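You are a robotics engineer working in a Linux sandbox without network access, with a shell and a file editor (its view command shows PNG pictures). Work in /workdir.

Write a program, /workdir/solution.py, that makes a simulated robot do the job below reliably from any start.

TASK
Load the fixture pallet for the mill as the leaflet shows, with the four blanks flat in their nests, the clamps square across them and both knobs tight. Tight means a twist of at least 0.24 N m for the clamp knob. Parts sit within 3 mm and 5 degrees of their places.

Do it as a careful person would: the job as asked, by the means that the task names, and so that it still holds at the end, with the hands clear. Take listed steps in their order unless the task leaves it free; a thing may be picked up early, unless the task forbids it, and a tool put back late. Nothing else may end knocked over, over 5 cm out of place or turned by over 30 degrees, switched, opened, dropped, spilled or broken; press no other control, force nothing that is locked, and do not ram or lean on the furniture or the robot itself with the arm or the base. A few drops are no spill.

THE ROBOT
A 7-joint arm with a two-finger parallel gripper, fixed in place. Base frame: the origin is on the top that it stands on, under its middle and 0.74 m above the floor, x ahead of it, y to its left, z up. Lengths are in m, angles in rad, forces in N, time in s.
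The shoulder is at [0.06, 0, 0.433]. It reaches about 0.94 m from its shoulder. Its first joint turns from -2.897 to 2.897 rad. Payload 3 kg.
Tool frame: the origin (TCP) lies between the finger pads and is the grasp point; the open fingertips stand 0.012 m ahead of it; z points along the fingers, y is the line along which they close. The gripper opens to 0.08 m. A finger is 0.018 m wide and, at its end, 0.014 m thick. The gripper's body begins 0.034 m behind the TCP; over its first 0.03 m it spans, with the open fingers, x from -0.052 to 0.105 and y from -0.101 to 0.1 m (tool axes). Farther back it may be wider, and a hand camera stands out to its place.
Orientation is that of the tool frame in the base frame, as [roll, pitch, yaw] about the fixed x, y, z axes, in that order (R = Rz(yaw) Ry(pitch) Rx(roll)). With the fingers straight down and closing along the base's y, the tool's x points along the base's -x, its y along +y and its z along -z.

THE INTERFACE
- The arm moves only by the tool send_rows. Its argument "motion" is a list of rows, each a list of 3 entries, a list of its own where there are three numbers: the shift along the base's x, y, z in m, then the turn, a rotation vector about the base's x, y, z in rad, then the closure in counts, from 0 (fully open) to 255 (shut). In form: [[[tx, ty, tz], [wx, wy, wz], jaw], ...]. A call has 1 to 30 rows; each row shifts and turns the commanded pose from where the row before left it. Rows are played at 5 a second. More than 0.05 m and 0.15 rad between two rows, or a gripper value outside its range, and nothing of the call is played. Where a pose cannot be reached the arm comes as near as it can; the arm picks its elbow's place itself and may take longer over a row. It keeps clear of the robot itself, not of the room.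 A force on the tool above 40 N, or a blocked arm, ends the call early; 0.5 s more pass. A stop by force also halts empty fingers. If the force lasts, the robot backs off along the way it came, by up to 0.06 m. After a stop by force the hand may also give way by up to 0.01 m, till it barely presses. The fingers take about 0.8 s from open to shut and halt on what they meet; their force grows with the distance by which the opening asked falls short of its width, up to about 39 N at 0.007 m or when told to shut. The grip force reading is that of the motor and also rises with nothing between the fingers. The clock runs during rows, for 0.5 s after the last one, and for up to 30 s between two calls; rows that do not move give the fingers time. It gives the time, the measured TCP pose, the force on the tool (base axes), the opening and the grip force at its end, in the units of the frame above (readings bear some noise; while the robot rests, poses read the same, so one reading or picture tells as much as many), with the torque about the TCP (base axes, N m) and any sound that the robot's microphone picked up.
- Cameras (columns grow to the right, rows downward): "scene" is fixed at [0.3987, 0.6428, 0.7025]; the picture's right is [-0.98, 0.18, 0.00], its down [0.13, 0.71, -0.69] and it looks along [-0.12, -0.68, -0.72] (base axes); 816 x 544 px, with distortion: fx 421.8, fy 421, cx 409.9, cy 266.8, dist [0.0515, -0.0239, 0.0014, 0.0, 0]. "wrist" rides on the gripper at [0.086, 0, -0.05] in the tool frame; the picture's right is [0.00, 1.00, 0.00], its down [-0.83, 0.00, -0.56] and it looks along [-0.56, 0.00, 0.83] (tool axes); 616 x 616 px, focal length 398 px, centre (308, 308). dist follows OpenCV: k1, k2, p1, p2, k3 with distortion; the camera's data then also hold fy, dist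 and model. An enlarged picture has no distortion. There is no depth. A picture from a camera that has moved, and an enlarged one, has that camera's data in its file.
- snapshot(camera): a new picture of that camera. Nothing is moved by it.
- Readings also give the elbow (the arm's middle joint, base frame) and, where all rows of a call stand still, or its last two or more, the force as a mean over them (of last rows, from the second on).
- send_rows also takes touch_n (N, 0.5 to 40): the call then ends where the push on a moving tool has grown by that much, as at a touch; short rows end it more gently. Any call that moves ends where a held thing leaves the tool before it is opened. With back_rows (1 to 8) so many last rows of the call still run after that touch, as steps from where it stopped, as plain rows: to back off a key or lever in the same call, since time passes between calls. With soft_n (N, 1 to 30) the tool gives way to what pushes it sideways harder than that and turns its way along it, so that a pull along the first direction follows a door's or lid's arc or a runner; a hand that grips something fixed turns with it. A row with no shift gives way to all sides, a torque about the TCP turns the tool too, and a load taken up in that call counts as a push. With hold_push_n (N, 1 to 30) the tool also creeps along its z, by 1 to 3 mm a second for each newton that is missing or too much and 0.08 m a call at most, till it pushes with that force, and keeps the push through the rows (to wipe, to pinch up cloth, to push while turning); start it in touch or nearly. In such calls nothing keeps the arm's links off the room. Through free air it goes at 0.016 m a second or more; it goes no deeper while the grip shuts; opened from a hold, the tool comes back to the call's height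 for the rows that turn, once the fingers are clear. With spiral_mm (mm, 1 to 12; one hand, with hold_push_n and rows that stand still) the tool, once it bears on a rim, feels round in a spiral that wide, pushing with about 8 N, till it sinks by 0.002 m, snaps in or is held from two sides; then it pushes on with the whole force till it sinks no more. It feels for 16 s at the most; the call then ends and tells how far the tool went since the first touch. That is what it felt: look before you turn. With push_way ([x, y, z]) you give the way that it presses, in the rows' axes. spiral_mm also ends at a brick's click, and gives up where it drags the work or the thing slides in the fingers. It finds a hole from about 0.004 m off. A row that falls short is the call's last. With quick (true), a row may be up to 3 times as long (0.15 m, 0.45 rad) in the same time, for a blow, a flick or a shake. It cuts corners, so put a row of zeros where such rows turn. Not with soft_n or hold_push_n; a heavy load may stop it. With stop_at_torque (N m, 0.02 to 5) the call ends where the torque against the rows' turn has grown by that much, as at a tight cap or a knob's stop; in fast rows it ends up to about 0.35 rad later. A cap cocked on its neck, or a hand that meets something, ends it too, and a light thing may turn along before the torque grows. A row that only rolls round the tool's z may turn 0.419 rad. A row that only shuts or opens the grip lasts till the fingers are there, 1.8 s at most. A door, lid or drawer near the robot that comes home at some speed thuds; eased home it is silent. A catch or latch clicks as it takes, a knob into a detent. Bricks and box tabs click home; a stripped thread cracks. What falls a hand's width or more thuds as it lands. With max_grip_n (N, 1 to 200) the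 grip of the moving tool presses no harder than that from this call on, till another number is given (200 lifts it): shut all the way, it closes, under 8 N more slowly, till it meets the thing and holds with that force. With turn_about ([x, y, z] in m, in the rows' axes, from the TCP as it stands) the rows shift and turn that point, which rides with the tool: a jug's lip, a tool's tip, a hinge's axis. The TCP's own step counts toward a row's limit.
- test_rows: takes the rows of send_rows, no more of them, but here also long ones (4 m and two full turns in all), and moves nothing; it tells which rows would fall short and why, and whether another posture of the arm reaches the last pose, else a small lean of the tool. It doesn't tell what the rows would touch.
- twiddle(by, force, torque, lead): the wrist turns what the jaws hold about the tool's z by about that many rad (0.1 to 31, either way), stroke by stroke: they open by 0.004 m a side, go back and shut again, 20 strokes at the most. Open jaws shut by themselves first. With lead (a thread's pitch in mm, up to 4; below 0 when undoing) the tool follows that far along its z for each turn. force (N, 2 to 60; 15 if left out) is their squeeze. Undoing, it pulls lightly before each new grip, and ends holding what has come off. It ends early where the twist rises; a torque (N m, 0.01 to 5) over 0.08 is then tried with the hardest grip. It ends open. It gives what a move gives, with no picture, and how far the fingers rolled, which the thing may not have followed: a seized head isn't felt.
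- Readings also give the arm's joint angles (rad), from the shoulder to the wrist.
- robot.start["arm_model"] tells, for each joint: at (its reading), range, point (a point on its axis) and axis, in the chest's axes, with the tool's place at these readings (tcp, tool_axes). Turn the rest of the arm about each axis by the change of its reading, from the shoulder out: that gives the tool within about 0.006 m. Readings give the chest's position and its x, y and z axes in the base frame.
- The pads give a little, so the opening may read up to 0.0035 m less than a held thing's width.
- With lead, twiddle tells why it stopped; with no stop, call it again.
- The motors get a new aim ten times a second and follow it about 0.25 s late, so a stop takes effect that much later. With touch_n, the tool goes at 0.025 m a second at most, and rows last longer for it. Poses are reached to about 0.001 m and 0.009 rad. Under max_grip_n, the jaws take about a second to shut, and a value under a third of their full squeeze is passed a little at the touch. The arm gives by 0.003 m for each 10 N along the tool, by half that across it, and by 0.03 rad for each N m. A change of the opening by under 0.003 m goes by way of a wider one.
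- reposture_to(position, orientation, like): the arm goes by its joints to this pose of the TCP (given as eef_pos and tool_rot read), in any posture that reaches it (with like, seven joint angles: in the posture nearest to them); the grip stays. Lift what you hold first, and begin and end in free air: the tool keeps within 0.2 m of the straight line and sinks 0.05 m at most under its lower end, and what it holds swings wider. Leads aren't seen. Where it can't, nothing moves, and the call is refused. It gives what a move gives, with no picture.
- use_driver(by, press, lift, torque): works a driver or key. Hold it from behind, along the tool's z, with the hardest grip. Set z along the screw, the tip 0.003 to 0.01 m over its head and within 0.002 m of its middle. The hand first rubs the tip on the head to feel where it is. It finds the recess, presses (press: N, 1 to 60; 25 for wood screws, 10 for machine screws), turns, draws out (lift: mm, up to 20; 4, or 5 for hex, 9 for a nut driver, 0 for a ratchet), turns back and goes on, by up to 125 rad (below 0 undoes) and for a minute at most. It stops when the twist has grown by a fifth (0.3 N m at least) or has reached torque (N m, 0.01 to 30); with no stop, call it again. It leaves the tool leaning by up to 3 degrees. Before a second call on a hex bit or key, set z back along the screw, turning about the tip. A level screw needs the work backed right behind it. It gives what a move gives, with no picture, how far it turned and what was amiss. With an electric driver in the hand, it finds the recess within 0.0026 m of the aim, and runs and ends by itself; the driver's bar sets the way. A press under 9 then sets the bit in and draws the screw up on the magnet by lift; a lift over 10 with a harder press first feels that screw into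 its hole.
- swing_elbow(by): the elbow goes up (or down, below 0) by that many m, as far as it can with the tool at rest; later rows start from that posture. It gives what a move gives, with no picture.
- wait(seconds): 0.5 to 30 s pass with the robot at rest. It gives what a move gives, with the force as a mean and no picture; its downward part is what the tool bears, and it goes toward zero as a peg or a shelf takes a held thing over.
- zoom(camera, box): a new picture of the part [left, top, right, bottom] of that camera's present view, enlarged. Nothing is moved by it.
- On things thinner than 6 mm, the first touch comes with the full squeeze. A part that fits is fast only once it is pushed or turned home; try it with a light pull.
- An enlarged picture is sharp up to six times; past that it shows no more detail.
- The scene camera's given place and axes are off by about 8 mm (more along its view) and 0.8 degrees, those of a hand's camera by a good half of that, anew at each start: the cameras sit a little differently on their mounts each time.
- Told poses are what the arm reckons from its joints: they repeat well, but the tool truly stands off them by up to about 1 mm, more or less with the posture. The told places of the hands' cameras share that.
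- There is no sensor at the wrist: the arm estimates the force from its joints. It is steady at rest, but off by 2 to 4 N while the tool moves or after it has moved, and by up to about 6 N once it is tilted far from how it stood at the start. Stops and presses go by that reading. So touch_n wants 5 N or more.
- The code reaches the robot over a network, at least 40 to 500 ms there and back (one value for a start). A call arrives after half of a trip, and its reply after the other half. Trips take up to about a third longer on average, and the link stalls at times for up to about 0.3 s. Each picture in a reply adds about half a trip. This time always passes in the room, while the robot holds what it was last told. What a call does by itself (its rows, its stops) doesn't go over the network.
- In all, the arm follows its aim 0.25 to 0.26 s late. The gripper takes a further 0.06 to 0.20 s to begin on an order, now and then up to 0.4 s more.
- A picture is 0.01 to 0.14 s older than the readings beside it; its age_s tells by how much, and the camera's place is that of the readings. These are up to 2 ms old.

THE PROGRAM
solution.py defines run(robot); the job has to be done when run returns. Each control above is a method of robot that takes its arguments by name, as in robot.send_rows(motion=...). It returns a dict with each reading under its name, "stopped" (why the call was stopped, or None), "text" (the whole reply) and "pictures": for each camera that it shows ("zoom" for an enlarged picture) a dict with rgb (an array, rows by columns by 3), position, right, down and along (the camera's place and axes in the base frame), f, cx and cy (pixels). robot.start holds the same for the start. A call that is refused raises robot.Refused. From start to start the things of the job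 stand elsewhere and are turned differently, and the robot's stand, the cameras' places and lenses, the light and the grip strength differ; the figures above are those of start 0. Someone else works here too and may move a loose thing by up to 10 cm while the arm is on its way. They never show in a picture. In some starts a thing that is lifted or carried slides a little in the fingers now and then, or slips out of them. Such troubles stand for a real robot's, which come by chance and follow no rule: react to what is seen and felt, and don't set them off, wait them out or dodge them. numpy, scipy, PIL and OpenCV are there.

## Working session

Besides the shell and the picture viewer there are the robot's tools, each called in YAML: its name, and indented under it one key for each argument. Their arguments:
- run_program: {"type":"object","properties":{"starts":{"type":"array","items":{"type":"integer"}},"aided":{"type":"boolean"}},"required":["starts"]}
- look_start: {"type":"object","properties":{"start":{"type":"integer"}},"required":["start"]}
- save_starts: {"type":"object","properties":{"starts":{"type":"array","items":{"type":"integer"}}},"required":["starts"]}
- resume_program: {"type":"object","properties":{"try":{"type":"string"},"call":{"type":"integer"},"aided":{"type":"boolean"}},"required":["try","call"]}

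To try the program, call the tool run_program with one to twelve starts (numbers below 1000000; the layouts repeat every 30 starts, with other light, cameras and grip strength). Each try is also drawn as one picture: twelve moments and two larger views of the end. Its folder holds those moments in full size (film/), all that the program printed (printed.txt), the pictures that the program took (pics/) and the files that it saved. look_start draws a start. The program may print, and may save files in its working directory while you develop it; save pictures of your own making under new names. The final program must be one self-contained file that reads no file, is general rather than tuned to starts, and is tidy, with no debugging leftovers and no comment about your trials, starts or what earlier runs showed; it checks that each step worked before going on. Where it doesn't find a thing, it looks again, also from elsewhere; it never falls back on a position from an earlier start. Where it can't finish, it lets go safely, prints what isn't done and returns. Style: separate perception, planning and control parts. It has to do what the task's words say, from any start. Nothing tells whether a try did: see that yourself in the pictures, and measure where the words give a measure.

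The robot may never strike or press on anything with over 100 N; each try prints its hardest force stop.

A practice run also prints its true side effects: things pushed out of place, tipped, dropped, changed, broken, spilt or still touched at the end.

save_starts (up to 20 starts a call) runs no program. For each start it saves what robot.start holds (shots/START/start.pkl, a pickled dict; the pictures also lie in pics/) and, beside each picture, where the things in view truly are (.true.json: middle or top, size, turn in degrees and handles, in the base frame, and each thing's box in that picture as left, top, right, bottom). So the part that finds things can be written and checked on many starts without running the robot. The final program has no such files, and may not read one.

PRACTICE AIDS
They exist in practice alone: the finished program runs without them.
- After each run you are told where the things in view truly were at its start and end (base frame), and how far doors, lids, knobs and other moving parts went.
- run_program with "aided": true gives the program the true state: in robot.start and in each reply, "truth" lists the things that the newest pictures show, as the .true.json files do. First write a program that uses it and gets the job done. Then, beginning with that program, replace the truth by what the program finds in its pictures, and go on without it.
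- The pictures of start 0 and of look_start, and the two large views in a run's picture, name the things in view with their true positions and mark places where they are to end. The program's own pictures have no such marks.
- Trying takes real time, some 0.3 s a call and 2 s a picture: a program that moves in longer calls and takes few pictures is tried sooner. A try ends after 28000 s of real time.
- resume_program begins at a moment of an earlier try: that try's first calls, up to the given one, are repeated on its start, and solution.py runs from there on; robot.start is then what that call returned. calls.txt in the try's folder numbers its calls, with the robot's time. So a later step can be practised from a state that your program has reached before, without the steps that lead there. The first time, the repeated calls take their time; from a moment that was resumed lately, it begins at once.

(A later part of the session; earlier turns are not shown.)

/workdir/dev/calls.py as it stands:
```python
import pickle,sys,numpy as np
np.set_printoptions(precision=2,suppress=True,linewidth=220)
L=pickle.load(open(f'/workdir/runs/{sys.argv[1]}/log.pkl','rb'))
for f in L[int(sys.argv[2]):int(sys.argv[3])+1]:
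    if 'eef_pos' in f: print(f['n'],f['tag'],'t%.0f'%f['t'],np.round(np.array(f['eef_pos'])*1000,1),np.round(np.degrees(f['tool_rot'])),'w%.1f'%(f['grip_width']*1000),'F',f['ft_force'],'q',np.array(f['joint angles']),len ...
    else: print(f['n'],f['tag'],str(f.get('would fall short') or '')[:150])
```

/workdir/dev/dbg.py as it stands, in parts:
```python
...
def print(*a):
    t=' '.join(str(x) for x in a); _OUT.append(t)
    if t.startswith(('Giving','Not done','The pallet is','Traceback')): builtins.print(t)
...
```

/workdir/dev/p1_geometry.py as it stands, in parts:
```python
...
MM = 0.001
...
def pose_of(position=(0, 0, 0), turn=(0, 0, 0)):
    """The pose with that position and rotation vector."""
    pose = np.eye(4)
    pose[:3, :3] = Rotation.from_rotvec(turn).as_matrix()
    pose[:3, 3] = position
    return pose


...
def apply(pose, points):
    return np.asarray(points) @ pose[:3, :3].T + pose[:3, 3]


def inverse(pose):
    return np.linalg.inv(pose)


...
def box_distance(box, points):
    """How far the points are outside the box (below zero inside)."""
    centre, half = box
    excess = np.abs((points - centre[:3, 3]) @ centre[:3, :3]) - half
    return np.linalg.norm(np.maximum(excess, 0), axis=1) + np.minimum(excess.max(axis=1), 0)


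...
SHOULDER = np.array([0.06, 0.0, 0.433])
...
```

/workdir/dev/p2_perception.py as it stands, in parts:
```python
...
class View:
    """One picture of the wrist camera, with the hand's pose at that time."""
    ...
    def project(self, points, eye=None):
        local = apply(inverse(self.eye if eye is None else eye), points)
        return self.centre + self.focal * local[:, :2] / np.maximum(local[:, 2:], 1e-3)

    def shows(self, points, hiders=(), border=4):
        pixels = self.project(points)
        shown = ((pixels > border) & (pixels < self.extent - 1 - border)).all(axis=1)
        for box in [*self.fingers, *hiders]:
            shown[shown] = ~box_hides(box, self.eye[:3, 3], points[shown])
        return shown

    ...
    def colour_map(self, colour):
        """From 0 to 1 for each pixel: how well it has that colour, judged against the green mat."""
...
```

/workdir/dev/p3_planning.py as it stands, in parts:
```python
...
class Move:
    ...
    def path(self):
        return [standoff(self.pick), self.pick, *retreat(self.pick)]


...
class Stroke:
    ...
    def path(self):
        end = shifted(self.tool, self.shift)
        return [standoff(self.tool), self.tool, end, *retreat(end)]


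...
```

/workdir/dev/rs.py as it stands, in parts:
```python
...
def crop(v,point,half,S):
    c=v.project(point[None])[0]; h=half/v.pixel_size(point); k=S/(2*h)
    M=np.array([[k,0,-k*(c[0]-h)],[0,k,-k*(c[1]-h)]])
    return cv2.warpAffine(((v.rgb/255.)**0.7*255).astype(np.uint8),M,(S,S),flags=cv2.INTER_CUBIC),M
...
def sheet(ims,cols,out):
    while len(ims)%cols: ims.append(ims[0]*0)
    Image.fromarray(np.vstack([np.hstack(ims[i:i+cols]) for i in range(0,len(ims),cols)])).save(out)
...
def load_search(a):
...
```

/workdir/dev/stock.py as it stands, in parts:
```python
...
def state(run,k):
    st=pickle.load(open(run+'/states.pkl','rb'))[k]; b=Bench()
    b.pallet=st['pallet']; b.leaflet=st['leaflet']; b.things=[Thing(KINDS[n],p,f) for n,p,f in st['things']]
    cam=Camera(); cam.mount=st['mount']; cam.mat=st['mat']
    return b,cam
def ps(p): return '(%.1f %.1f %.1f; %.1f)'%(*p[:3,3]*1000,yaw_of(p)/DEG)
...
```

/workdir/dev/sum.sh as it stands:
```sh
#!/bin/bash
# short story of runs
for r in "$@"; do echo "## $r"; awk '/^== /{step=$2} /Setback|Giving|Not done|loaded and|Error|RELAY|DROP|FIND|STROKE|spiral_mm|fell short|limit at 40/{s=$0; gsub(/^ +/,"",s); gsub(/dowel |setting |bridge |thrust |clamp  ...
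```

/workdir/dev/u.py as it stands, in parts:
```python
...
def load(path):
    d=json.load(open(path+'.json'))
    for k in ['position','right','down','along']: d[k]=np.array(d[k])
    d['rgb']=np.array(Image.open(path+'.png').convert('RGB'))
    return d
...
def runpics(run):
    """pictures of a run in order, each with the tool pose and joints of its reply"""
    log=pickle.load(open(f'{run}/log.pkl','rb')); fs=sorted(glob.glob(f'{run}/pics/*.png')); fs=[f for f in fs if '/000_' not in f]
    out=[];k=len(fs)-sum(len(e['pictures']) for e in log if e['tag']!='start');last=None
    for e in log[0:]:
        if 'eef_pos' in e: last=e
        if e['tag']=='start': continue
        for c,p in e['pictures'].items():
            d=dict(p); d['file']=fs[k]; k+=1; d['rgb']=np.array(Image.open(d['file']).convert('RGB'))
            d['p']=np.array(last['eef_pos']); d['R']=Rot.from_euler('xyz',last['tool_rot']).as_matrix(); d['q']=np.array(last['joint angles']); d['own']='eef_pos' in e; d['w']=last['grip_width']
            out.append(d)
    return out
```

```bash
cd /workdir; dev/sum.sh runs/027*
```

```text
## runs/027_start7
[2] DROP pin travel 23
[2] Setback: the pin is not in the fingers.
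[2] FIND 0 (715,176) r160 pin(691,188,36 l3)0.76 pin#0(700,250,19 l0)0.40
[2] FIND 1 (691,188) r15 pin(691,188,36 l0)0.78  
[3] DROP pin travel 14
[3] Setback: the pin is not in the fingers.
[3] FIND 2 (422,103) r160 pin(433,142,16 l0)0.80 pin(281,47,28 l0)0.45
[3] FIND 3 (433,142) r15 pin(433,142,16 l0)0.62  
[3] Setback: the pin could not be reached by the fingers.
[3] FIND 4 (433,142) r160 pin(433,142,16 l0)0.84 pin(354,71,28 l0)0.37
[3] FIND 5 (433,142) r15 pin(433,142,16 l0)0.63  
[4] DROP bar travel 12
[4] Setback: the bar is not in the fingers.
[4] FIND 6 (480,81) r160 bar(464,44,31 l0)0.84 bar(541,22,31 l0)0.30
[5] DROP bar entry 0
[5] Setback: the bar is not in the fingers.
[5] FIND 7 (625,85) r160 bar(624,84,31 l0)0.86 bar#2(523,186,49 l0)0.22
[12] pick (243.9 -78.8 1.6; 33.2 lean 0.0) clamp turn 56 tilt 15 open 34 RELAY
[12] DROP clamp entry 2
[12] Setback: the clamp is not in the fingers.
[12] FIND 8 (524,87) r160 clamp(525,86,53 l0)1.00 clamp(525,84,85 l0)0.15
[13] DROP collar travel 3
[13] Setback: the collar is not in the fingers.
[13] FIND 9 (399,238) r160 collar(388,255,7 l0)0.95 collar(388,182,17 l0)0.47
[13] FIND 10 (388,255) r15 collar(388,254,7 l0)0.67  
[13] [494] t1070 send_rows {'hold_push_n': 12, 'spiral_mm': 3, 'push_way': [0, 0, -1]} [621.1 182.9  73. ] w19.8 ['the tool went since 
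[14] DROP collar travel 12
[14] Setback: the collar is not in the fingers.
[14] FIND 11 (525,86) r160 collar(617,179,75 l0)0.44 collar#0(494,115,34 l4)0.40
[14] FIND 12 (617,179) r15 collar#0(619,182,81 l0)0.39  
[14] FIND 13 (494,115) r15 collar#0(506,103,37 l1)0.35 collar#0(491,112,55 l11)0.20
[14] FIND 14 (632,158) r15 collar(635,169,27 l0)0.27 collar#0(634,162,57 l0)0.26
[14] FIND 15 (299,44) r160 collar(311,-123,29 l0)0.29 collar#0(409,90,33 l0)0.23
[14] FIND 16 (311,-123) r15 collar#0(311,-135,35 l0)0.17  
[14] FIND 17 (448,-131) r160 collar#0(536,-29,26 l3)0.28 collar#0(322,-130,35 l0)0.26
[14] FIND 18 (536,-29) r15 collar(533,-25,27 l0)0.15  
[14] FIND 19 (322,-130) r15 collar#0(306,-125,35 l0)0.16  
[14] FIND 20 (751,128) r160 collar(622,181,75 l0)0.36 collar#0(660,152,41 l3)0.26
[14] FIND 21 (622,181) r15 collar#0(619,182,81 l0)0.37  
[14] FIND 22 (660,152) r15 collar(656,149,27 l0)0.25  
[14] FIND 23 (602,303) r160 collar(619,187,75 l0)0.34 collar#0(563,322,27 l0)0.32
[14] FIND 24 (619,187) r15 collar#0(619,183,81 l0)0.37  
[14] FIND 25 (563,322) r15 collar#0(562,324,27 l0)0.22  
[14] FIND 26 (375,261) r160 collar(459,251,21 l0)0.27 collar(490,275,21 l0)0.24
[14] FIND 27 (459,251) r15 collar#0(459,249,27 l0)0.22  
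[14] FIND 28 (190,-200) r160 collar#0(306,-143,35 l0)0.32 collar(121,-103,24 l14)0.11
[14] FIND 29 (306,-143) r15 collar#0(308,-143,35 l0)0.31  
[14] FIND 30 (378,-329) r160 collar#0(424,-210,29 l4)0.22 collar(427,-224,7 l0)0.04
[14] FIND 31 (605,-347) r160 collar#0(697,-346,13 l0)0.26 collar#0(739,-298,11 l6)0.25
[14] FIND 32 (672,501) r160 collar#0(791,424,25 l0)0.06 collar#0(563,453,25 l0)0.05
[14] FIND 33 (445,519) r160 collar#0(448,627,13 l0)0.13 collar#0(322,496,13 l0)0.10
[14] FIND 34 (239,421) r160 collar(224,407,7 l0)0.11 collar(147,454,7 l0)0.10
[14] FIND 35 (525,86) r160 collar#0(505,109,33 l0)0.35 collar(618,180,75 l0)0.34
[14] FIND 36 (505,109) r15 collar#0(508,110,56 l9)0.27 collar#0(507,118,33 l0)0.26
[14] FIND 37 (618,180) r15 collar#0(620,183,81 l0)0.36  
[14] FIND 38 (551,61) r15 collar#0(551,60,33 l0)0.20  
[14] FIND 39 (299,44) r160 collar#0(439,104,57 l0)0.39 collar#0(408,91,33 l0)0.21
[14] FIND 40 (439,104) r15 collar#0(446,103,57 l0)0.23 collar#0(453,85,36 l1)0.12
[14] FIND 41 (448,-131) r160 collar#0(529,-28,33 l0)0.27 collar#0(541,3,57 l0)0.21
[14] FIND 42 (529,-28) r15 collar#0(532,-27,33 l0)0.18  
[14] FIND 43 (751,128) r160 collar#0(630,164,33 l0)0.36 collar#0(624,184,81 l0)0.27
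[14] FIND 44 (630,164) r15 collar(634,171,33 l19)0.20 collar(623,177,75 l0)0.19
[14] FIND 45 (624,184) r15 collar(621,182,83 l0)0.29  
[14] FIND 46 (602,303) r160 collar(622,186,75 l0)0.38 collar#0(565,324,27 l0)0.28
[14] FIND 47 (622,186) r15 collar(621,182,83 l0)0.29  
[14] FIND 48 (565,324) r15 collar#0(564,326,27 l0)0.22  
[14] FIND 49 (602,197) r15 collar#0(617,186,81 l0)0.28 collar#0(601,198,33 l0)0.12
[14] FIND 50 (375,261) r160 collar(459,252,21 l0)0.23 collar(491,275,21 l0)0.20
[14] FIND 51 (190,-200) r160 collar#0(307,-143,35 l0)0.25 collar#0(54,-274,13 l0)0.20
[14] FIND 52 (307,-143) r15 collar#0(306,-142,35 l0)0.26  
[14] FIND 53 (378,-329) r160 collar#0(427,-217,35 l0)0.26 collar(436,-223,7 l0)0.04
[14] FIND 54 (427,-217) r15 collar#0(431,-207,35 l0)0.17  
[14] FIND 55 (605,-347) r160 collar#0(640,-396,13 l0)0.29 collar(611,-432,7 l0)0.21
[14] FIND 56 (672,501) r160 collar(685,527,19 l0)0.06 collar#0(754,475,25 l0)0.05
[14] FIND 57 (445,519) r160 collar(304,485,7 l0)0.13 collar#0(288,514,13 l0)0.11
[14] FIND 58 (239,421) r160 collar(169,463,7 l0)0.11 collar(184,424,7 l0)0.09
[14] Giving up: no loose collar was found.
[14] Not done: 1 x collar, 2 x nob.
## runs/027_start8
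[1] DROP pin entry 3
[1] Setback: the pin is not in the fingers.
[1] FIND 0 (429,93) r160 pin(431,93,20 l0)0.73 pin#0(395,233,19 l0)0.48
[1] FIND 1 (431,93) r15 pin(429,93,20 l0)0.69  
[2] DROP pin travel 14
[2] Setback: the pin is not in the fingers.
[2] FIND 2 (572,250) r160 pin#0(509,278,5 l0)0.60 pin(454,309,19 l0)0.29
[2] FIND 3 (509,278) r15 pin#0(508,279,5 l0)0.62 pin#0(503,274,41 l7)-0.05
[2] pick (508.5 279.1 0.3; -27.1 lean 0.0) pin#0 turn -59 tilt 0 open 20 RELAY
[2] pick (447.4 -231.8 0.3; -30.0 lean 0.0) pin#0 turn 1 tilt 52 open 20 RELAY
[2] Setback: the arm was stopped on its way: stopped in row 16: the arm was blocked (hand on something outside); the commanded pose is
[2] pick (447.4 -231.8 0.3; -30.0 lean 0.0) pin#0 turn 1 tilt 52 open 20 RELAY
[2] Setback: the arm was stopped on its way: stopped in row 16: the arm was blocked (hand on something outside); the commanded pose is
[2] pick (447.4 -231.8 0.3; -30.0 lean 0.0) pin#0 turn 1 tilt 0 open 20 RELAY
[2] pick (407.0 -291.8 0.3; -45.0 lean 0.0) pin#0 turn -5 tilt 0 open 20 RELAY
[2] pick (321.3 -305.7 0.3; -45.0 lean 0.0) pin#0 turn 4 tilt 52 open 20 RELAY
[2] Setback: the arm was stopped on its way: fell short.
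[6] DROP post travel 5
[6] Setback: the post is not in the fingers.
[6] FIND 4 (491,184) r160 post(441,214,19 l0)0.42 post#0(397,242,26 l0)0.07
[6] FIND 5 (441,214) r15 post(441,214,19 l0)0.33  
[8] DROP blank travel 26
[8] Setback: the blank is not in the fingers.
[8] FIND 6 (545,107) r160 blank(545,106,38 l0)0.96 blank(505,66,50 l0)0.38
[9] DROP blank entry 1
[9] Setback: the blank is not in the fingers.
[9] FIND 7 (601,162) r160 blank(601,162,38 l0)0.99 blank(546,107,50 l0)0.36
[11] Setback: the clamp could not be reached by the fingers.
[11] FIND 8 (283,-62) r160 clamp(283,-62,7 l0)0.94 clamp(271,24,21 l0)0.55
[11] DROP clamp entry 1
[11] Setback: the clamp is not in the fingers.
[11] FIND 9 (622,184) r160 clamp(622,183,51 l0)0.90 clamp(645,209,51 l0)0.17
[12] DROP clamp travel 18
[12] Setback: the clamp is not in the fingers.
[12] FIND 10 (525,86) r160 clamp(524,85,51 l0)0.98 clamp(549,110,51 l0)0.22
[13] DROP collar travel 1
[13] Setback: the collar is not in the fingers.
[13] FIND 11 (423,155) r160 collar(409,164,5 l0)0.91 collar#0(378,202,13 l19)0.45
[13] FIND 12 (409,164) r15 collar(409,164,5 l0)0.79  
[14] DROP collar travel 1
[14] Setback: the collar is not in the fingers.
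[14] FIND 13 (379,202) r160 collar(380,202,5 l0)0.89 collar(447,305,19 l0)0.31
[14] FIND 14 (380,202) r15 collar(380,202,5 l0)0.75  
[15] DROP nob travel 17
[15] Setback: the nob is not in the fingers.
[15] FIND 15 (608,163) r160 knob(576,66,55 l0)0.29 knob(646,169,31 l0)0.18
[15] FIND 16 (576,66) r15 knob#0(579,63,62 l0)0.44  
[15] FIND 17 (388,98) r160 knob(510,109,31 l0)0.33 knob#0(560,86,54 l8)0.33
[15] FIND 18 (510,109) r15 knob(514,106,31 l0)0.13  
[15] FIND 19 (560,86) r15 knob(570,76,55 l0)0.17 knob#0(546,69,53 l15)0.13
[15] FIND 20 (555,-61) r160 knob(576,64,55 l0)0.42 knob(540,79,31 l0)0.23
[15] FIND 21 (576,64) r15 knob#0(573,68,62 l0)0.41  
[15] FIND 22 (829,229) r160 knob#0(727,183,38 l0)0.07 knob#0(702,192,38 l0)0.07
[15] FIND 23 (662,387) r160 knob#0(630,263,38 l0)0.13 knob(672,201,31 l0)0.10
[15] FIND 24 (441,321) r160 knob#0(401,254,32 l0)0.29 knob#0(469,338,32 l0)0.18
[15] FIND 25 (401,254) r15 knob#0(399,248,22 l27)0.22  
[15] FIND 26 (187,38) r160 knob#0(53,94,18 l0)0.12 knob#0(94,42,18 l0)0.11
[15] FIND 27 (506,-265) r160 knob(648,-370,11 l0)0.07 knob(608,-410,11 l0)0.06
[15] FIND 28 (734,-259) r160 knob(754,-286,11 l0)0.00 knob(674,-399,911 l0)0.00
[15] FIND 29 (710,591) r160 knob(793,453,23 l0)0.04 knob#0(744,505,30 l0)0.04
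[15] FIND 30 (483,585) r160 knob#0(456,683,18 l0)0.08 knob#0(573,447,18 l0)0.06
[15] FIND 31 (289,466) r160 knob#0(334,598,18 l0)0.04 knob(235,423,11 l0)0.03
[15] FIND 32 (180,265) r160 knob#0(123,187,18 l0)0.11 knob#0(47,196,18 l0)0.04
[16] FIND 33 (573,134) r160 knob#0(580,63,62 l0)0.47 knob#0(647,156,38 l0)0.30
[16] FIND 34 (580,63) r15 knob#0(579,63,62 l0)0.42  
[16] FIND 35 (647,156) r15 knob#0(648,156,38 l0)0.22 knob#0(631,161,62 l0)0.06
[16] FIND 36 (614,175) r15 knob#0(618,176,108 l0)0.19  
[16] FIND 37 (351,76) r160 knob#0(523,76,92 l6)0.24 knob(485,106,55 l0)0.12
[16] FIND 38 (512,-87) r160 knob(574,50,49 l0)0.26 knob#0(528,81,86 l0)0.13
[16] FIND 39 (574,50) r15 knob#0(579,63,62 l0)0.45  
[16] FIND 40 (796,193) r160 knob#0(655,159,38 l0)0.22 knob#0(627,177,94 l11)0.17
[16] FIND 41 (634,356) r160 knob#0(619,197,108 l0)0.24 knob#0(481,339,32 l0)0.22
[16] FIND 42 (411,298) r160 knob#0(394,249,32 l0)0.19 knob#0(467,337,32 l0)0.17
[16] FIND 43 (260,-175) r160 knob#0(138,-108,52 l21)0.09 knob#0(121,-115,18 l0)0.09
[16] FIND 44 (457,-290) r160 knob(552,-431,11 l0)0.01 knob(594,-388,11 l0)0.00
[16] FIND 45 (685,-291) r160 knob(743,-296,11 l0)0.20 knob(780,-260,11 l0)0.00
[16] FIND 46 (689,559) r160 knob#0(762,493,30 l0)0.05 knob#0(718,530,30 l0)0.04
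[16] FIND 47 (462,560) r160 knob#0(443,665,18 l0)0.09 knob#0(601,462,18 l0)0.03
[16] FIND 48 (264,447) r160 knob#0(333,586,18 l0)0.07 knob(223,410,11 l0)0.03
[16] FIND 49 (573,134) r160 knob#0(573,68,62 l0)0.41 knob(595,219,31 l0)0.18
[16] FIND 50 (573,68) r15 knob#0(573,69,62 l0)0.43  
[16] FIND 51 (351,76) r160 knob#0(483,77,62 l0)0.30 knob#0(453,73,38 l0)0.18
[16] FIND 52 (483,77) r15 knob#0(487,81,62 l0)0.12 knob#0(474,62,38 l0)0.00
[16] FIND 53 (512,-87) r160 knob#0(576,53,62 l0)0.30 knob#0(521,79,86 l0)0.11
[16] FIND 54 (576,53) r15 knob#0(573,68,62 l0)0.44  
[16] FIND 55 (796,193) r160 knob(635,171,31 l0)0.13 knob#0(656,158,38 l0)0.11
[16] FIND 56 (634,356) r160 knob#0(488,340,32 l0)0.17 knob(616,198,31 l0)0.14
[16] FIND 57 (411,298) r160 knob#0(405,247,20 l7)0.21 knob(470,337,25 l0)0.16
[16] FIND 58 (260,-175) r160 knob#0(135,-117,18 l0)0.07 knob(121,-96,11 l0)0.04
[16] FIND 59 (457,-290) r160 knob(594,-392,11 l0)0.01 knob(596,-222,11 l0)0.00
[16] FIND 60 (685,-291) r160 knob(625,-431,911 l0)0.00 knob(665,-471,911 l0)0.00
[16] FIND 61 (689,559) r160 knob#0(694,546,30 l0)0.05 knob#0(790,449,30 l0)0.04
[16] FIND 62 (462,560) r160 knob#0(446,653,18 l0)0.06 knob#0(499,692,18 l0)0.05
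[16] FIND 63 (264,447) r160 knob#0(336,542,18 l0)0.03 knob#0(318,549,47 l6)0.03
[16] Giving up: no loose nob was found.
[16] Not done: 1 x nob.
```

```bash
cd /workdir/dev; cat > vw.py <<'E'
# crops round a point in the views of searches: vw.py out half run:idx x y z [run:idx x y z ...]
from rs import *
ims=[]; A=sys.argv[3:]
for i in range(0,len(A),4):
    s=load_search(A[i]); p=np.array(A[i+1:i+4],float)*MM
    for v in (s['V']+s['V']+s['V'])[:3]:
        im,_=crop(v,p,float(sys.argv[2])*MM,250); cv2.putText(im,A[i][-9:],(3,15),0,0.5,(255,255,0),1); ims.append(im)
sheet(ims,6,sys.argv[1])
E
python3 vw.py /tmp/m.png 35 027_start7:11 509 101 46 027_start7:36 509 101 46 027_start8:16 573 68 61 027_start8:50 573 68 61 027_start8:5 441 214 19 027_start7:3 433 142 16; grep -n "blocked" -B7 ../runs/027_start8/dbg.txt | grep -v "stock" | cut -c1-200 | head -10
```

```text
36-  pick (508.5 279.1 0.3; -27.1 lean 0.0) hold [ 0.   0.  13.3] dowel pin#0 turn -59 tilt 0 open 20 cost 0.8 RELAY
37-    fit #33 dowel pin d [4.64 0.73 0.  ] [-0.    0.   -1.33] s0.45 n96
38-    fit #34 dowel pin d [3.56 0.56 0.  ] [-0.   -0.    0.22] s0.51 n64
39-    held w8.8 load [-3.85  0.16 12.82] q [ 0.66  0.78 -0.08  2.14  0.24  0.23  0.87]
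40-      [143] t299 send_rows {'touch_n': 7} [ 445.  -230.1   13. ] F [-0.4, 0.1, 2.0] M [0.03, 0.01, -0.14] w8.8 ['stopped in row 15: touch']
41-    set down (447.4 -231.8 0.3; -30.0 lean 0.0)
42-  pick (447.4 -231.8 0.3; -30.0 lean 0.0) hold [11.   0.  15.8] dowel pin#0 turn 1 tilt 52 open 20 cost 2.2 RELAY
43:      [151] t312 send_rows {} [ 481.  -241.7  127.6] F [2.6, -1.4, 0.0] M [0.18, 0.47, -0.16] w19.6 ['the wrist leant on something, up to 109 N', 'hardest press of base, trunk or arm so far: 108 N'
44:Setback: the arm was stopped on its way: stopped in row 16: the arm was blocked (hand on something outside); the commanded pose is now the measured one.
45-      [154] t315 send_rows {} [ 495.6 -161.7  362.1] F [-0.2, -2.0, -2.0] M [0.26, 0.39, -0.56] w79.4 ['hardest press of base, trunk or arm so far: 108 N']
```

View /tmp/m.png

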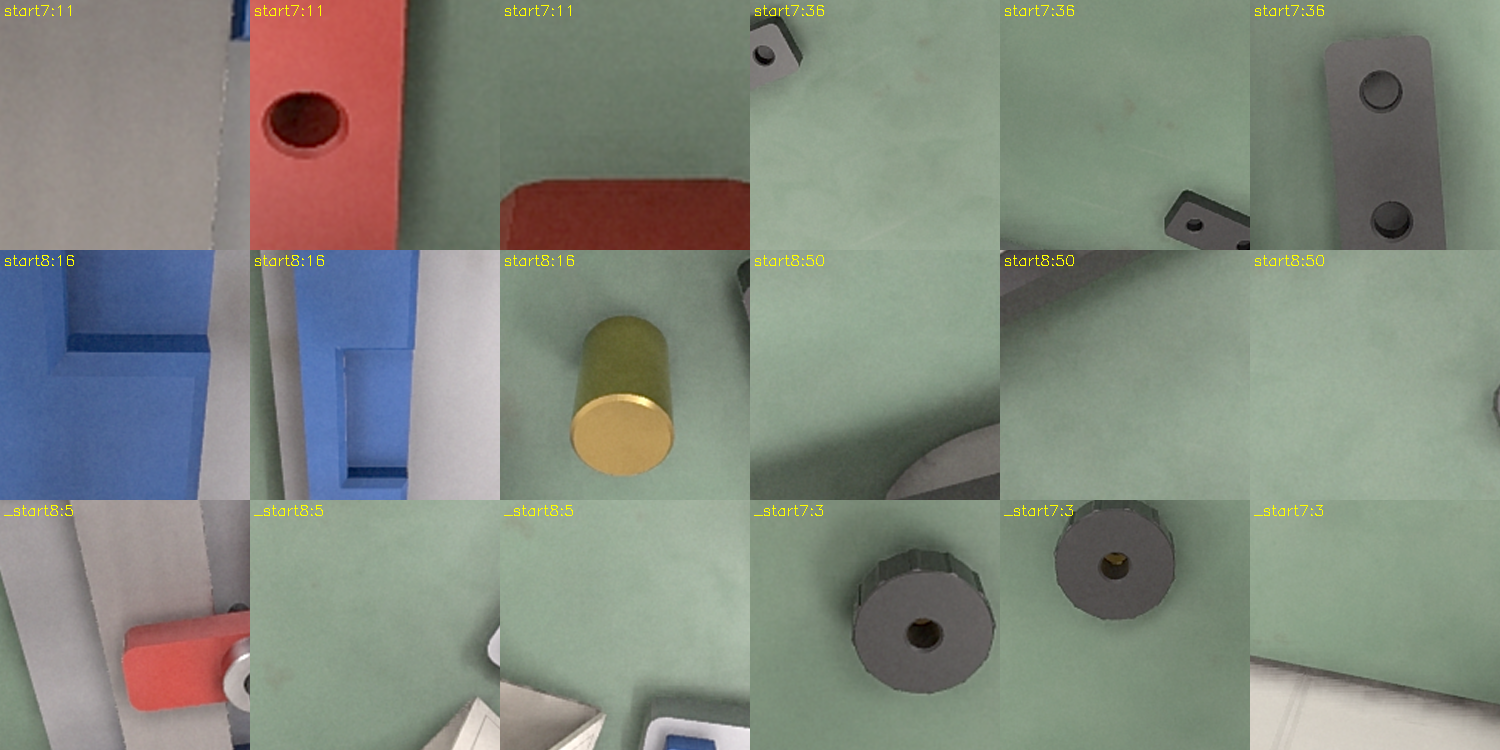

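```bash
cd /workdir/dev; sed -i "s|fs=sorted(glob.glob(f'{run}/pics/\*.png'));|fs=sorted(glob.glob(f'{run}/pics/*.png'),key=lambda f:int(os.path.basename(f).split('_')[0]));|" u.py; python3 vw.py /tmp/m.png 35 027_start7:11 509 101 46 027_start7:36 509 101 46 027_start8:16 573 68 61 027_start8:50 573 68 61 027_start8:5 441 214 19 027_start7:3 433 142 16; grep -h "leant\|hardest press" ../runs/*/dbg.txt | grep leant | cut -c1-170; grep -l leant ../runs/*/dbg.txt; python3 - <<'E'
from stock import *
b,cam=state('../runs/027_start8',2); L=pickle.load(open('../runs/027_start8/log.pkl','rb'))
print(L[0]['arm_model'] if 'arm_model' in L[0] else L[0].keys())
f=[e for e in L if e['n']==151][0]; print(f['text'])
T=pose_of(f['eef_pos'],Rotation.from_euler('xyz',f['tool_rot']).as_rotvec())
for d in (0.1,0.207,0.25,0.29):
    p=T[:3,3]-d*T[:3,2]; print(d,p,apply(inverse(b.pallet),p),[round(box_distance(x,p[None])[0],3) for x in b.leaflet])
E
```

```text
      [13] t33 send_rows {} [ 384.6 -406.7  140.2] F [2.5, -1.5, -2.4] M [0.5, 0.33, 0.05] w20.0 ['the wrist leant on something, up to 55 N', 'hardest press of base, trun
      [14] t36 send_rows {'touch_n': 7} [ 388.5 -411.2  100.9] F [1.8, -1.3, -1.1] M [0.35, 0.12, -0.07] w20.0 ['the wrist leant on something, up to 26 N', 'hardest press
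      [15] t38 send_rows {} [ 379.6 -403.4  100.8] F [3.1, -2.4, 0.1] M [0.38, 0.05, -0.07] w20.0 ['the wrist leant on something, up to 43 N', 'hardest press of base, tru
      [17] t40 send_rows {} [ 382.1 -405.5  136.4] F [1.7, -1.5, -1.2] M [0.37, 0.1, -0.02] w20.0 ['the wrist leant on something, up to 47 N', 'hardest press of base, tru
      [18] t40 send_rows {'touch_n': 7} [ 382.1 -406.4  135.6] F [2.5, -0.4, -2.9] M [0.39, 0.22, 0.0] w20.0 ['the wrist leant on something, up to 38 N', 'hardest press o
      [19] t41 send_rows {} [ 381.9 -406.9  135.4] F [1.0, 1.3, -2.2] M [0.26, 0.1, -0.01] w20.0 ['the wrist leant on something, up to 42 N', 'hardest press of base, trun
      [21] t42 send_rows {} [ 380.8 -406.1  137. ] F [2.3, 1.0, -0.4] M [0.2, 0.13, 0.02] w20.0 ['the wrist leant on something, up to 34 N', 'hardest press of base, trunk
      [23] t44 send_rows {'touch_n': 7} [ 372.7 -398.3  135.7] F [3.7, -0.5, -0.9] M [0.46, 0.19, -0.06] w20.0 ['the wrist leant on something, up to 41 N', 'hardest press
      [24] t47 send_rows {} [ 365.5 -392.4  132.5] F [3.1, 0.5, -1.2] M [0.33, 0.12, 0.18] w20.0 ['the wrist leant on something, up to 83 N', 'hardest press of base, trun
      [151] t312 send_rows {} [ 481.  -241.7  127.6] F [2.6, -1.4, 0.0] M [0.18, 0.47, -0.16] w19.6 ['the wrist leant on something, up to 109 N', 'hardest press of base, 
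      [157] t321 send_rows {} [ 481.6 -240.7  129. ] F [2.3, -2.1, -0.2] M [0.14, 0.38, -0.21] w19.9 ['the wrist leant on something, up to 121 N', 'hardest press of base,
../runs/013_start0/dbg.txt
../runs/027_start8/dbg.txt
{'at': [0.87284, -0.1775, 0.04625, 2.65255, 0.01239, 0.66532, 0.90914], 'range': [[-2.86234, 2.86234], [-1.72788, 1.72788], [-2.86234, 2.86234], [0.10472, 3.03687], [-2.86234, 2.86234], [-0.57596, 3.12414], [-3.64774, 2.07694]], 'point': [[0.06, 0.0, 0.0], [0.06, 0.0, 0.0], [0.0242, -0.0427, 0.3111], [0.0734, 0.0219, 0.3256], [0.2585, 0.2607, 0.0747], [0.2585, 0.2607, 0.0747], [0.3127, 0.3302, -0.0322]], 'axis': [[0.0, 0.0, 1.0], [-0.7662, 0.6426, 0.0], [-0.1134, -0.1353, 0.9843], [-0.7946, 0.6071, -0.0082], [0.3803, 0.4872, -0.7861], [-0.7887, 0.6148, -0.0005], [0.0011, 0.0005, -1.0]], 'slides': [False, False, False, False, False, False, False], 'tcp': [0.3128, 0.3303, -0.1322], 'tool_axes': [[-1.0, 0.0005, -0.0011], [0.0005, 1.0, 0.0005], [0.0011, 0.0005, -1.0]]}
t: 311.8
eef_pos: [0.481, -0.2417, 0.1276]
tool_rot: [3.141, -0.892, 2.627]
ft_force: [2.6, -1.4, 0.0]
moment: [0.18, 0.47, -0.16]
grip_width: 0.0196
finger_force: 0.1
joint angles: [-0.4, 0.855, -0.138, 1.637, 0.084, 1.55, -0.068]
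elbow: [0.3251, -0.1239, 0.5789]
joints allow a turn about the tool's z of: [2.793, -4.363]
the wrist leant on something, up to 109 N
chest position: [-0.0001, 0.0002, 0.4331]
chest axes: [[1.0, 0.0, 0.0], [0.0, 1.0, 0.0], [0.0, 0.0, 1.0]]
hardest press of base, trunk or arm so far: 108 N
stops so far: 1
stopped in row 16: the arm was blocked (hand on something outside); the commanded pose is now the measured one
0.1 [ 0.5487 -0.2801  0.1904] [-0.3104 -0.2757  0.1901] [np.float64(0.132), np.float64(0.154)]
0.207 [ 0.6212 -0.3211  0.2576] [-0.2882 -0.3559  0.2573] [np.float64(0.108), np.float64(0.074)]
0.25 [ 0.6503 -0.3376  0.2846] [-0.2793 -0.3882  0.2843] [np.float64(0.12), np.float64(0.042)]
0.29 [ 0.6774 -0.3529  0.3097] [-0.271  -0.4182  0.3094] [np.float64(0.142), np.float64(0.012)]
```

View /tmp/m.png

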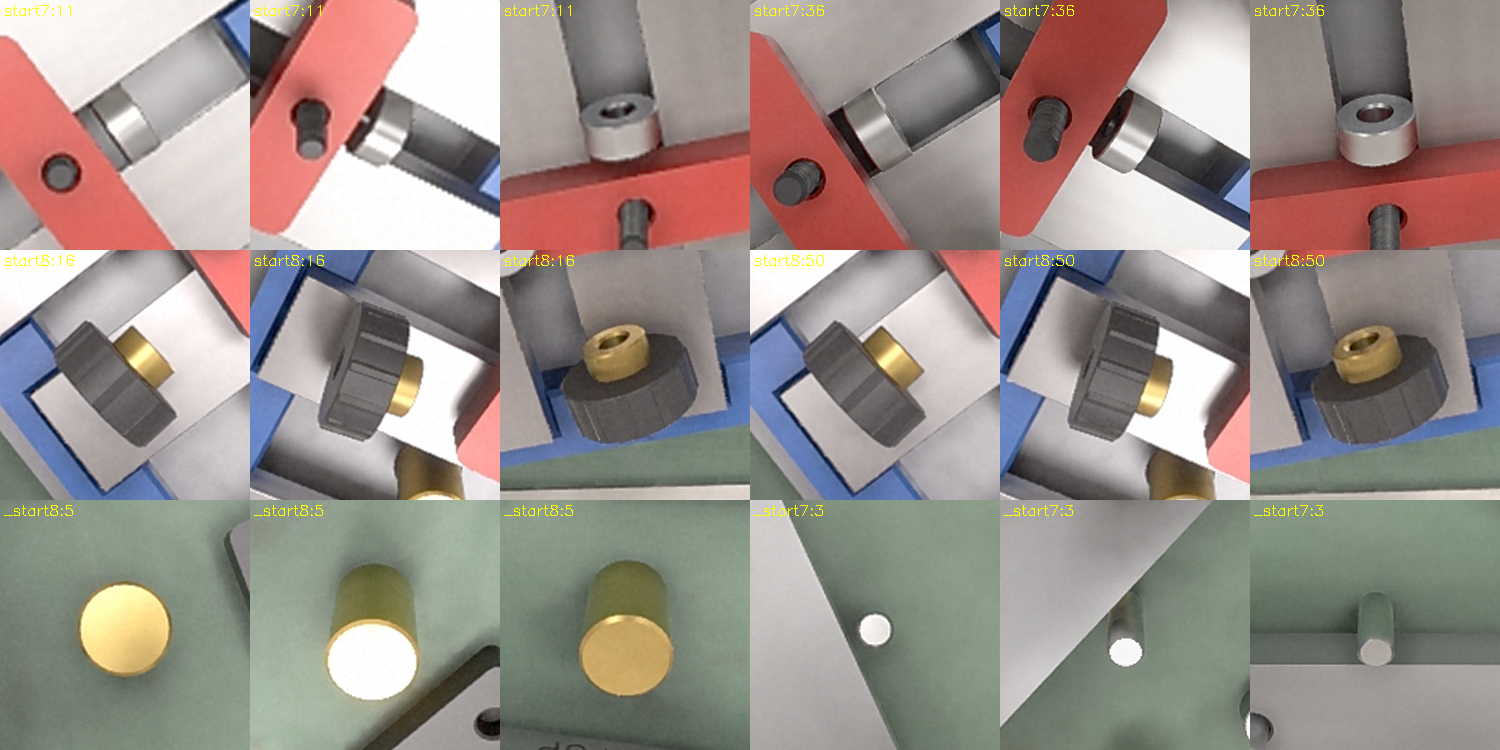

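View /workdir/runs/027_start8/pics/000_scene.png

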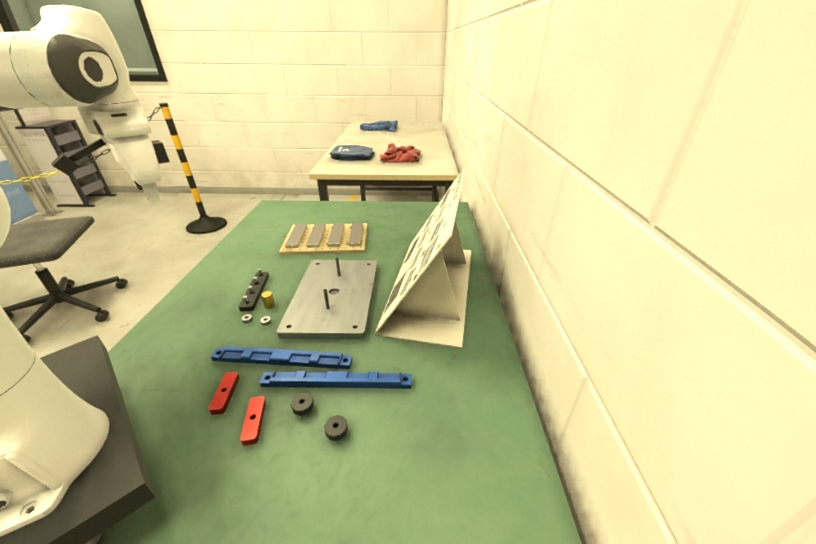

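```bash
cd /workdir; grep -h "could not be reached" -B4 runs/027_start7/dbg.txt runs/027_start8/dbg.txt | grep -v "^stock\|FIND" | cut -c1-190; grep -n "fell short" -B6 runs/027_start8/dbg.txt | cut -c1-170 | tail -7
```

```text
  pick (433.3 142.1 1.6; -45.0 lean 0.0) hold [ 0.   0.  28.5] dowel pin turn -66 tilt 0 open 20 cost 4.0 put turn -29
    fit #39 dowel pin d [ 0.17 -0.17 -0.  ] [-0. -0.  0.] s0.72 n110
      [164] t357 send_rows {'touch_n': 8} [433.3 141.1  32.6] F [-0.3, 1.6, -1.3] M [-0.06, -0.13, -0.03] w20.2 ['stopped in row 6: touch']
Setback: the dowel pin could not be reached by the fingers.
--
      [447] t850 send_rows {} [283.5 -62.2  32.8] F [0.7, 0.2, 2.7] M [0.0, 0.1, -0.23] w33.6 ['hardest press of base, trunk or arm so far: 120 N']
      [448] t852 send_rows {'touch_n': 8} [283.7 -62.7  19.3] F [0.7, 0.6, 2.3] M [-0.07, 0.28, -0.13] w33.6 ['out of reach, approached as far as the arm can: row 7 (row 7: joint 6 at its en
      [449] t853 send_rows {} [283.7 -62.7  19.3] F [0.7, 0.9, 2.1] M [-0.08, 0.28, -0.17] w33.6 ['hardest press of base, trunk or arm so far: 120 N']
      [450] t856 send_rows {} [283.2 -62.7  78.9] F [-0.9, 0.2, -0.3] M [0.15, 0.09, -0.02] w33.6 ['hardest press of base, trunk or arm so far: 120 N']
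Setback: the bridge clamp could not be reached by the fingers.
88-      [206] t395 send_rows {} [ 329.2 -313.6   16.4] F [2.8, -2.3, -0.1] M [-0.09, 0.51, -0.2] w9.1 ['hardest press of base, trunk or arm so far: 120 N']
89-    fit #45 dowel pin d [ 0.75  3.27 -0.  ] [-0.   -0.    0.66] s0.17 n42
90-      [208] t398 send_rows {} [ 365.4 -351.9   70. ] F [1.3, -0.2, -1.6] M [-0.25, 0.57, -0.23] w9.1 ['hardest press of base, trunk or arm so far: 120 N']
91-    held w9.1 load [-5.58 -0.45 19.05] q [-0.64  0.96 -0.23  1.65  0.15  1.46 -0.14]
92-      [211] t406 send_rows {} [ 365.4 -352.2   67.5] F [-0.6, 0.4, -0.1] M [0.0, -0.2, -0.15] w9.1 ['hardest press of base, trunk or arm so far: 120 N']
93-      [212] t408 send_rows {} [ 367.3 -354.9   67.6] F [-3.3, 0.6, 0.2] M [0.12, -0.46, 0.1] w9.1 ['out of reach, approached as far as the arm can: row 10 (row 10: joi
94:Setback: the arm was stopped on its way: fell short.
```

```bash
cd /workdir/dev; python3 calls.py 027_start8 444 448 | cut -c1-200;  python3 calls.py 027_start8 208 216 | cut -c1-220; grep -h "\[212\]\|\[448\]" ../runs/027_start8/dbg.txt | cut -c100-420
```

```text
444 test_rows 
445 send_rows t848 [282.7 -62.   75.1] [-180.   -0. -124.] w33.6 F [0.0, 1.4, -0.5] q [-0.85  0.69  0.68  2.97  0.84 -0.57 -2.03] 21 
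446 snapshot 
447 send_rows t850 [283.5 -62.2  32.8] [ 180.   -0. -124.] w33.6 F [0.7, 0.2, 2.7] q [-0.48  0.76  0.24  2.94  0.31 -0.57 -1.56] 7 
448 send_rows t852 [283.7 -62.7  19.3] [ 180.   -0. -124.] w33.6 F [0.7, 0.6, 2.3] q [-0.33  0.8   0.07  2.92  0.09 -0.58 -1.34] 7 
208 send_rows t398 [ 365.4 -351.9   70. ] [180. -52. 134.] w9.1 F [1.3, -0.2, -1.6] q [-0.64  0.96 -0.23  1.65  0.15  1.46 -0.14] 11 
209 test_rows 
210 test_rows 
211 send_rows t406 [ 365.4 -352.2   67.5] [-180.   20.  135.] w9.1 F [-0.6, 0.4, -0.1] q [-1.08  0.72  0.26  2.52  0.3  -0.45 -0.41] 30 
212 send_rows t408 [ 367.3 -354.9   67.6] [-180.   25.  135.] w9.1 F [-3.3, 0.6, 0.2] q [-1.01  0.75  0.14  2.54  0.07 -0.57 -0.2 ] 14 
213 test_rows 
214 send_rows t415 [ 496.8 -160.8  361.7] [180. -31. 159.] w9.1 F [0.8, -1.5, -1.2] q [-0.37  0.17  0.02  2.    0.    1.52  0.01] 30 
215 snapshot 
216 test_rows 
'out of reach, approached as far as the arm can: row 10 (row 10: joint 6 at its end (1 is at the shoulder); short by 0.004 m and 0.0 rad)', 'hardest press of base, trunk or arm so far: 120 N']
13] w33.6 ['out of reach, approached as far as the arm can: row 7 (row 7: joint 6 at its end (1 is at the shoulder); short by 0.005 m and 0.0 rad)', 'hardest press of base, trunk or arm so far: 120 N']
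```

```bash
cd /workdir/dev; cat > t5.py <<'E'
from stock import *
for run in sorted(glob.glob('../runs/01[258]_*')+glob.glob('../runs/027*')):
    try: b,cam=state(run,0)
    except Exception as e: continue
    log=pickle.load(open(run+'/log.pkl','rb')); fs=sorted(glob.glob(f'{run}/pics/*.png'),key=lambda f:int(os.path.basename(f).split('_')[0])); fs=[f for f in fs if '/000_' not in f][:3]
    es=[e for e in log if e['tag']=='snapshot'][:3]; out=[]; side=-np.sign(apply(inverse(b.pallet),SHOULDER)[1])
    for f,e in zip(fs,es):
        last=[x for x in log if 'eef_pos' in x and x['n']<=e['n']][-1]; d=dict(e['pictures']['wrist']); d['rgb']=np.array(Image.open(f).convert('RGB'))
        v=View(cam,d,pose_of(last['eef_pos'],Rotation.from_euler('xyz',last['tool_rot']).as_rotvec()),0.08)
        for x in (-0.35,-0.45):
            ys=np.arange(0.3,0.6,0.002); P=apply(b.pallet,np.c_[np.full(len(ys),x),side*ys,0*ys]); ok=v.shows(P)
            if ok.all():
                c,r=np.rint(v.project(P)).astype(int).T; m=v.colour_map('mat')[r,c]>0.5; out.append(int(ys[m].max()*1000) if m.any() else -1)
    print(run[8:],ps(b.pallet),out)
E
python3 t5.py
```

```text
012_start0 (572.6 134.1 -0.3; 44.9) [420, 420]
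012_start1 (572.9 134.2 0.7; 45.0) [420, 418]
012_start3 (571.8 134.4 0.2; 45.1) [418, 420]
012_start4 (572.4 133.9 0.3; 44.9) [420, 420]
012_start5 (572.8 134.3 0.4; 45.1) [418, 420]
012_start6 (572.5 134.2 0.4; 45.0) [420, 420]
018_start11 (572.9 134.3 0.5; 45.0) [420, 420]
018_start12 (572.6 134.3 0.1; 44.9) [420, 420]
018_start13 (572.8 133.9 -0.0; 45.0) [420, 420]
018_start14 (572.7 134.2 0.8; 44.9) [420, 420]
018_start15 (572.5 134.2 0.7; 44.9) [418, 420]
018_start16 (572.5 134.2 -0.4; 44.9) [420, 420]
027_start7 (572.6 135.1 1.6; 45.2) [418, 418]
027_start8 (573.1 134.4 0.3; 45.0) [420, 420]
```

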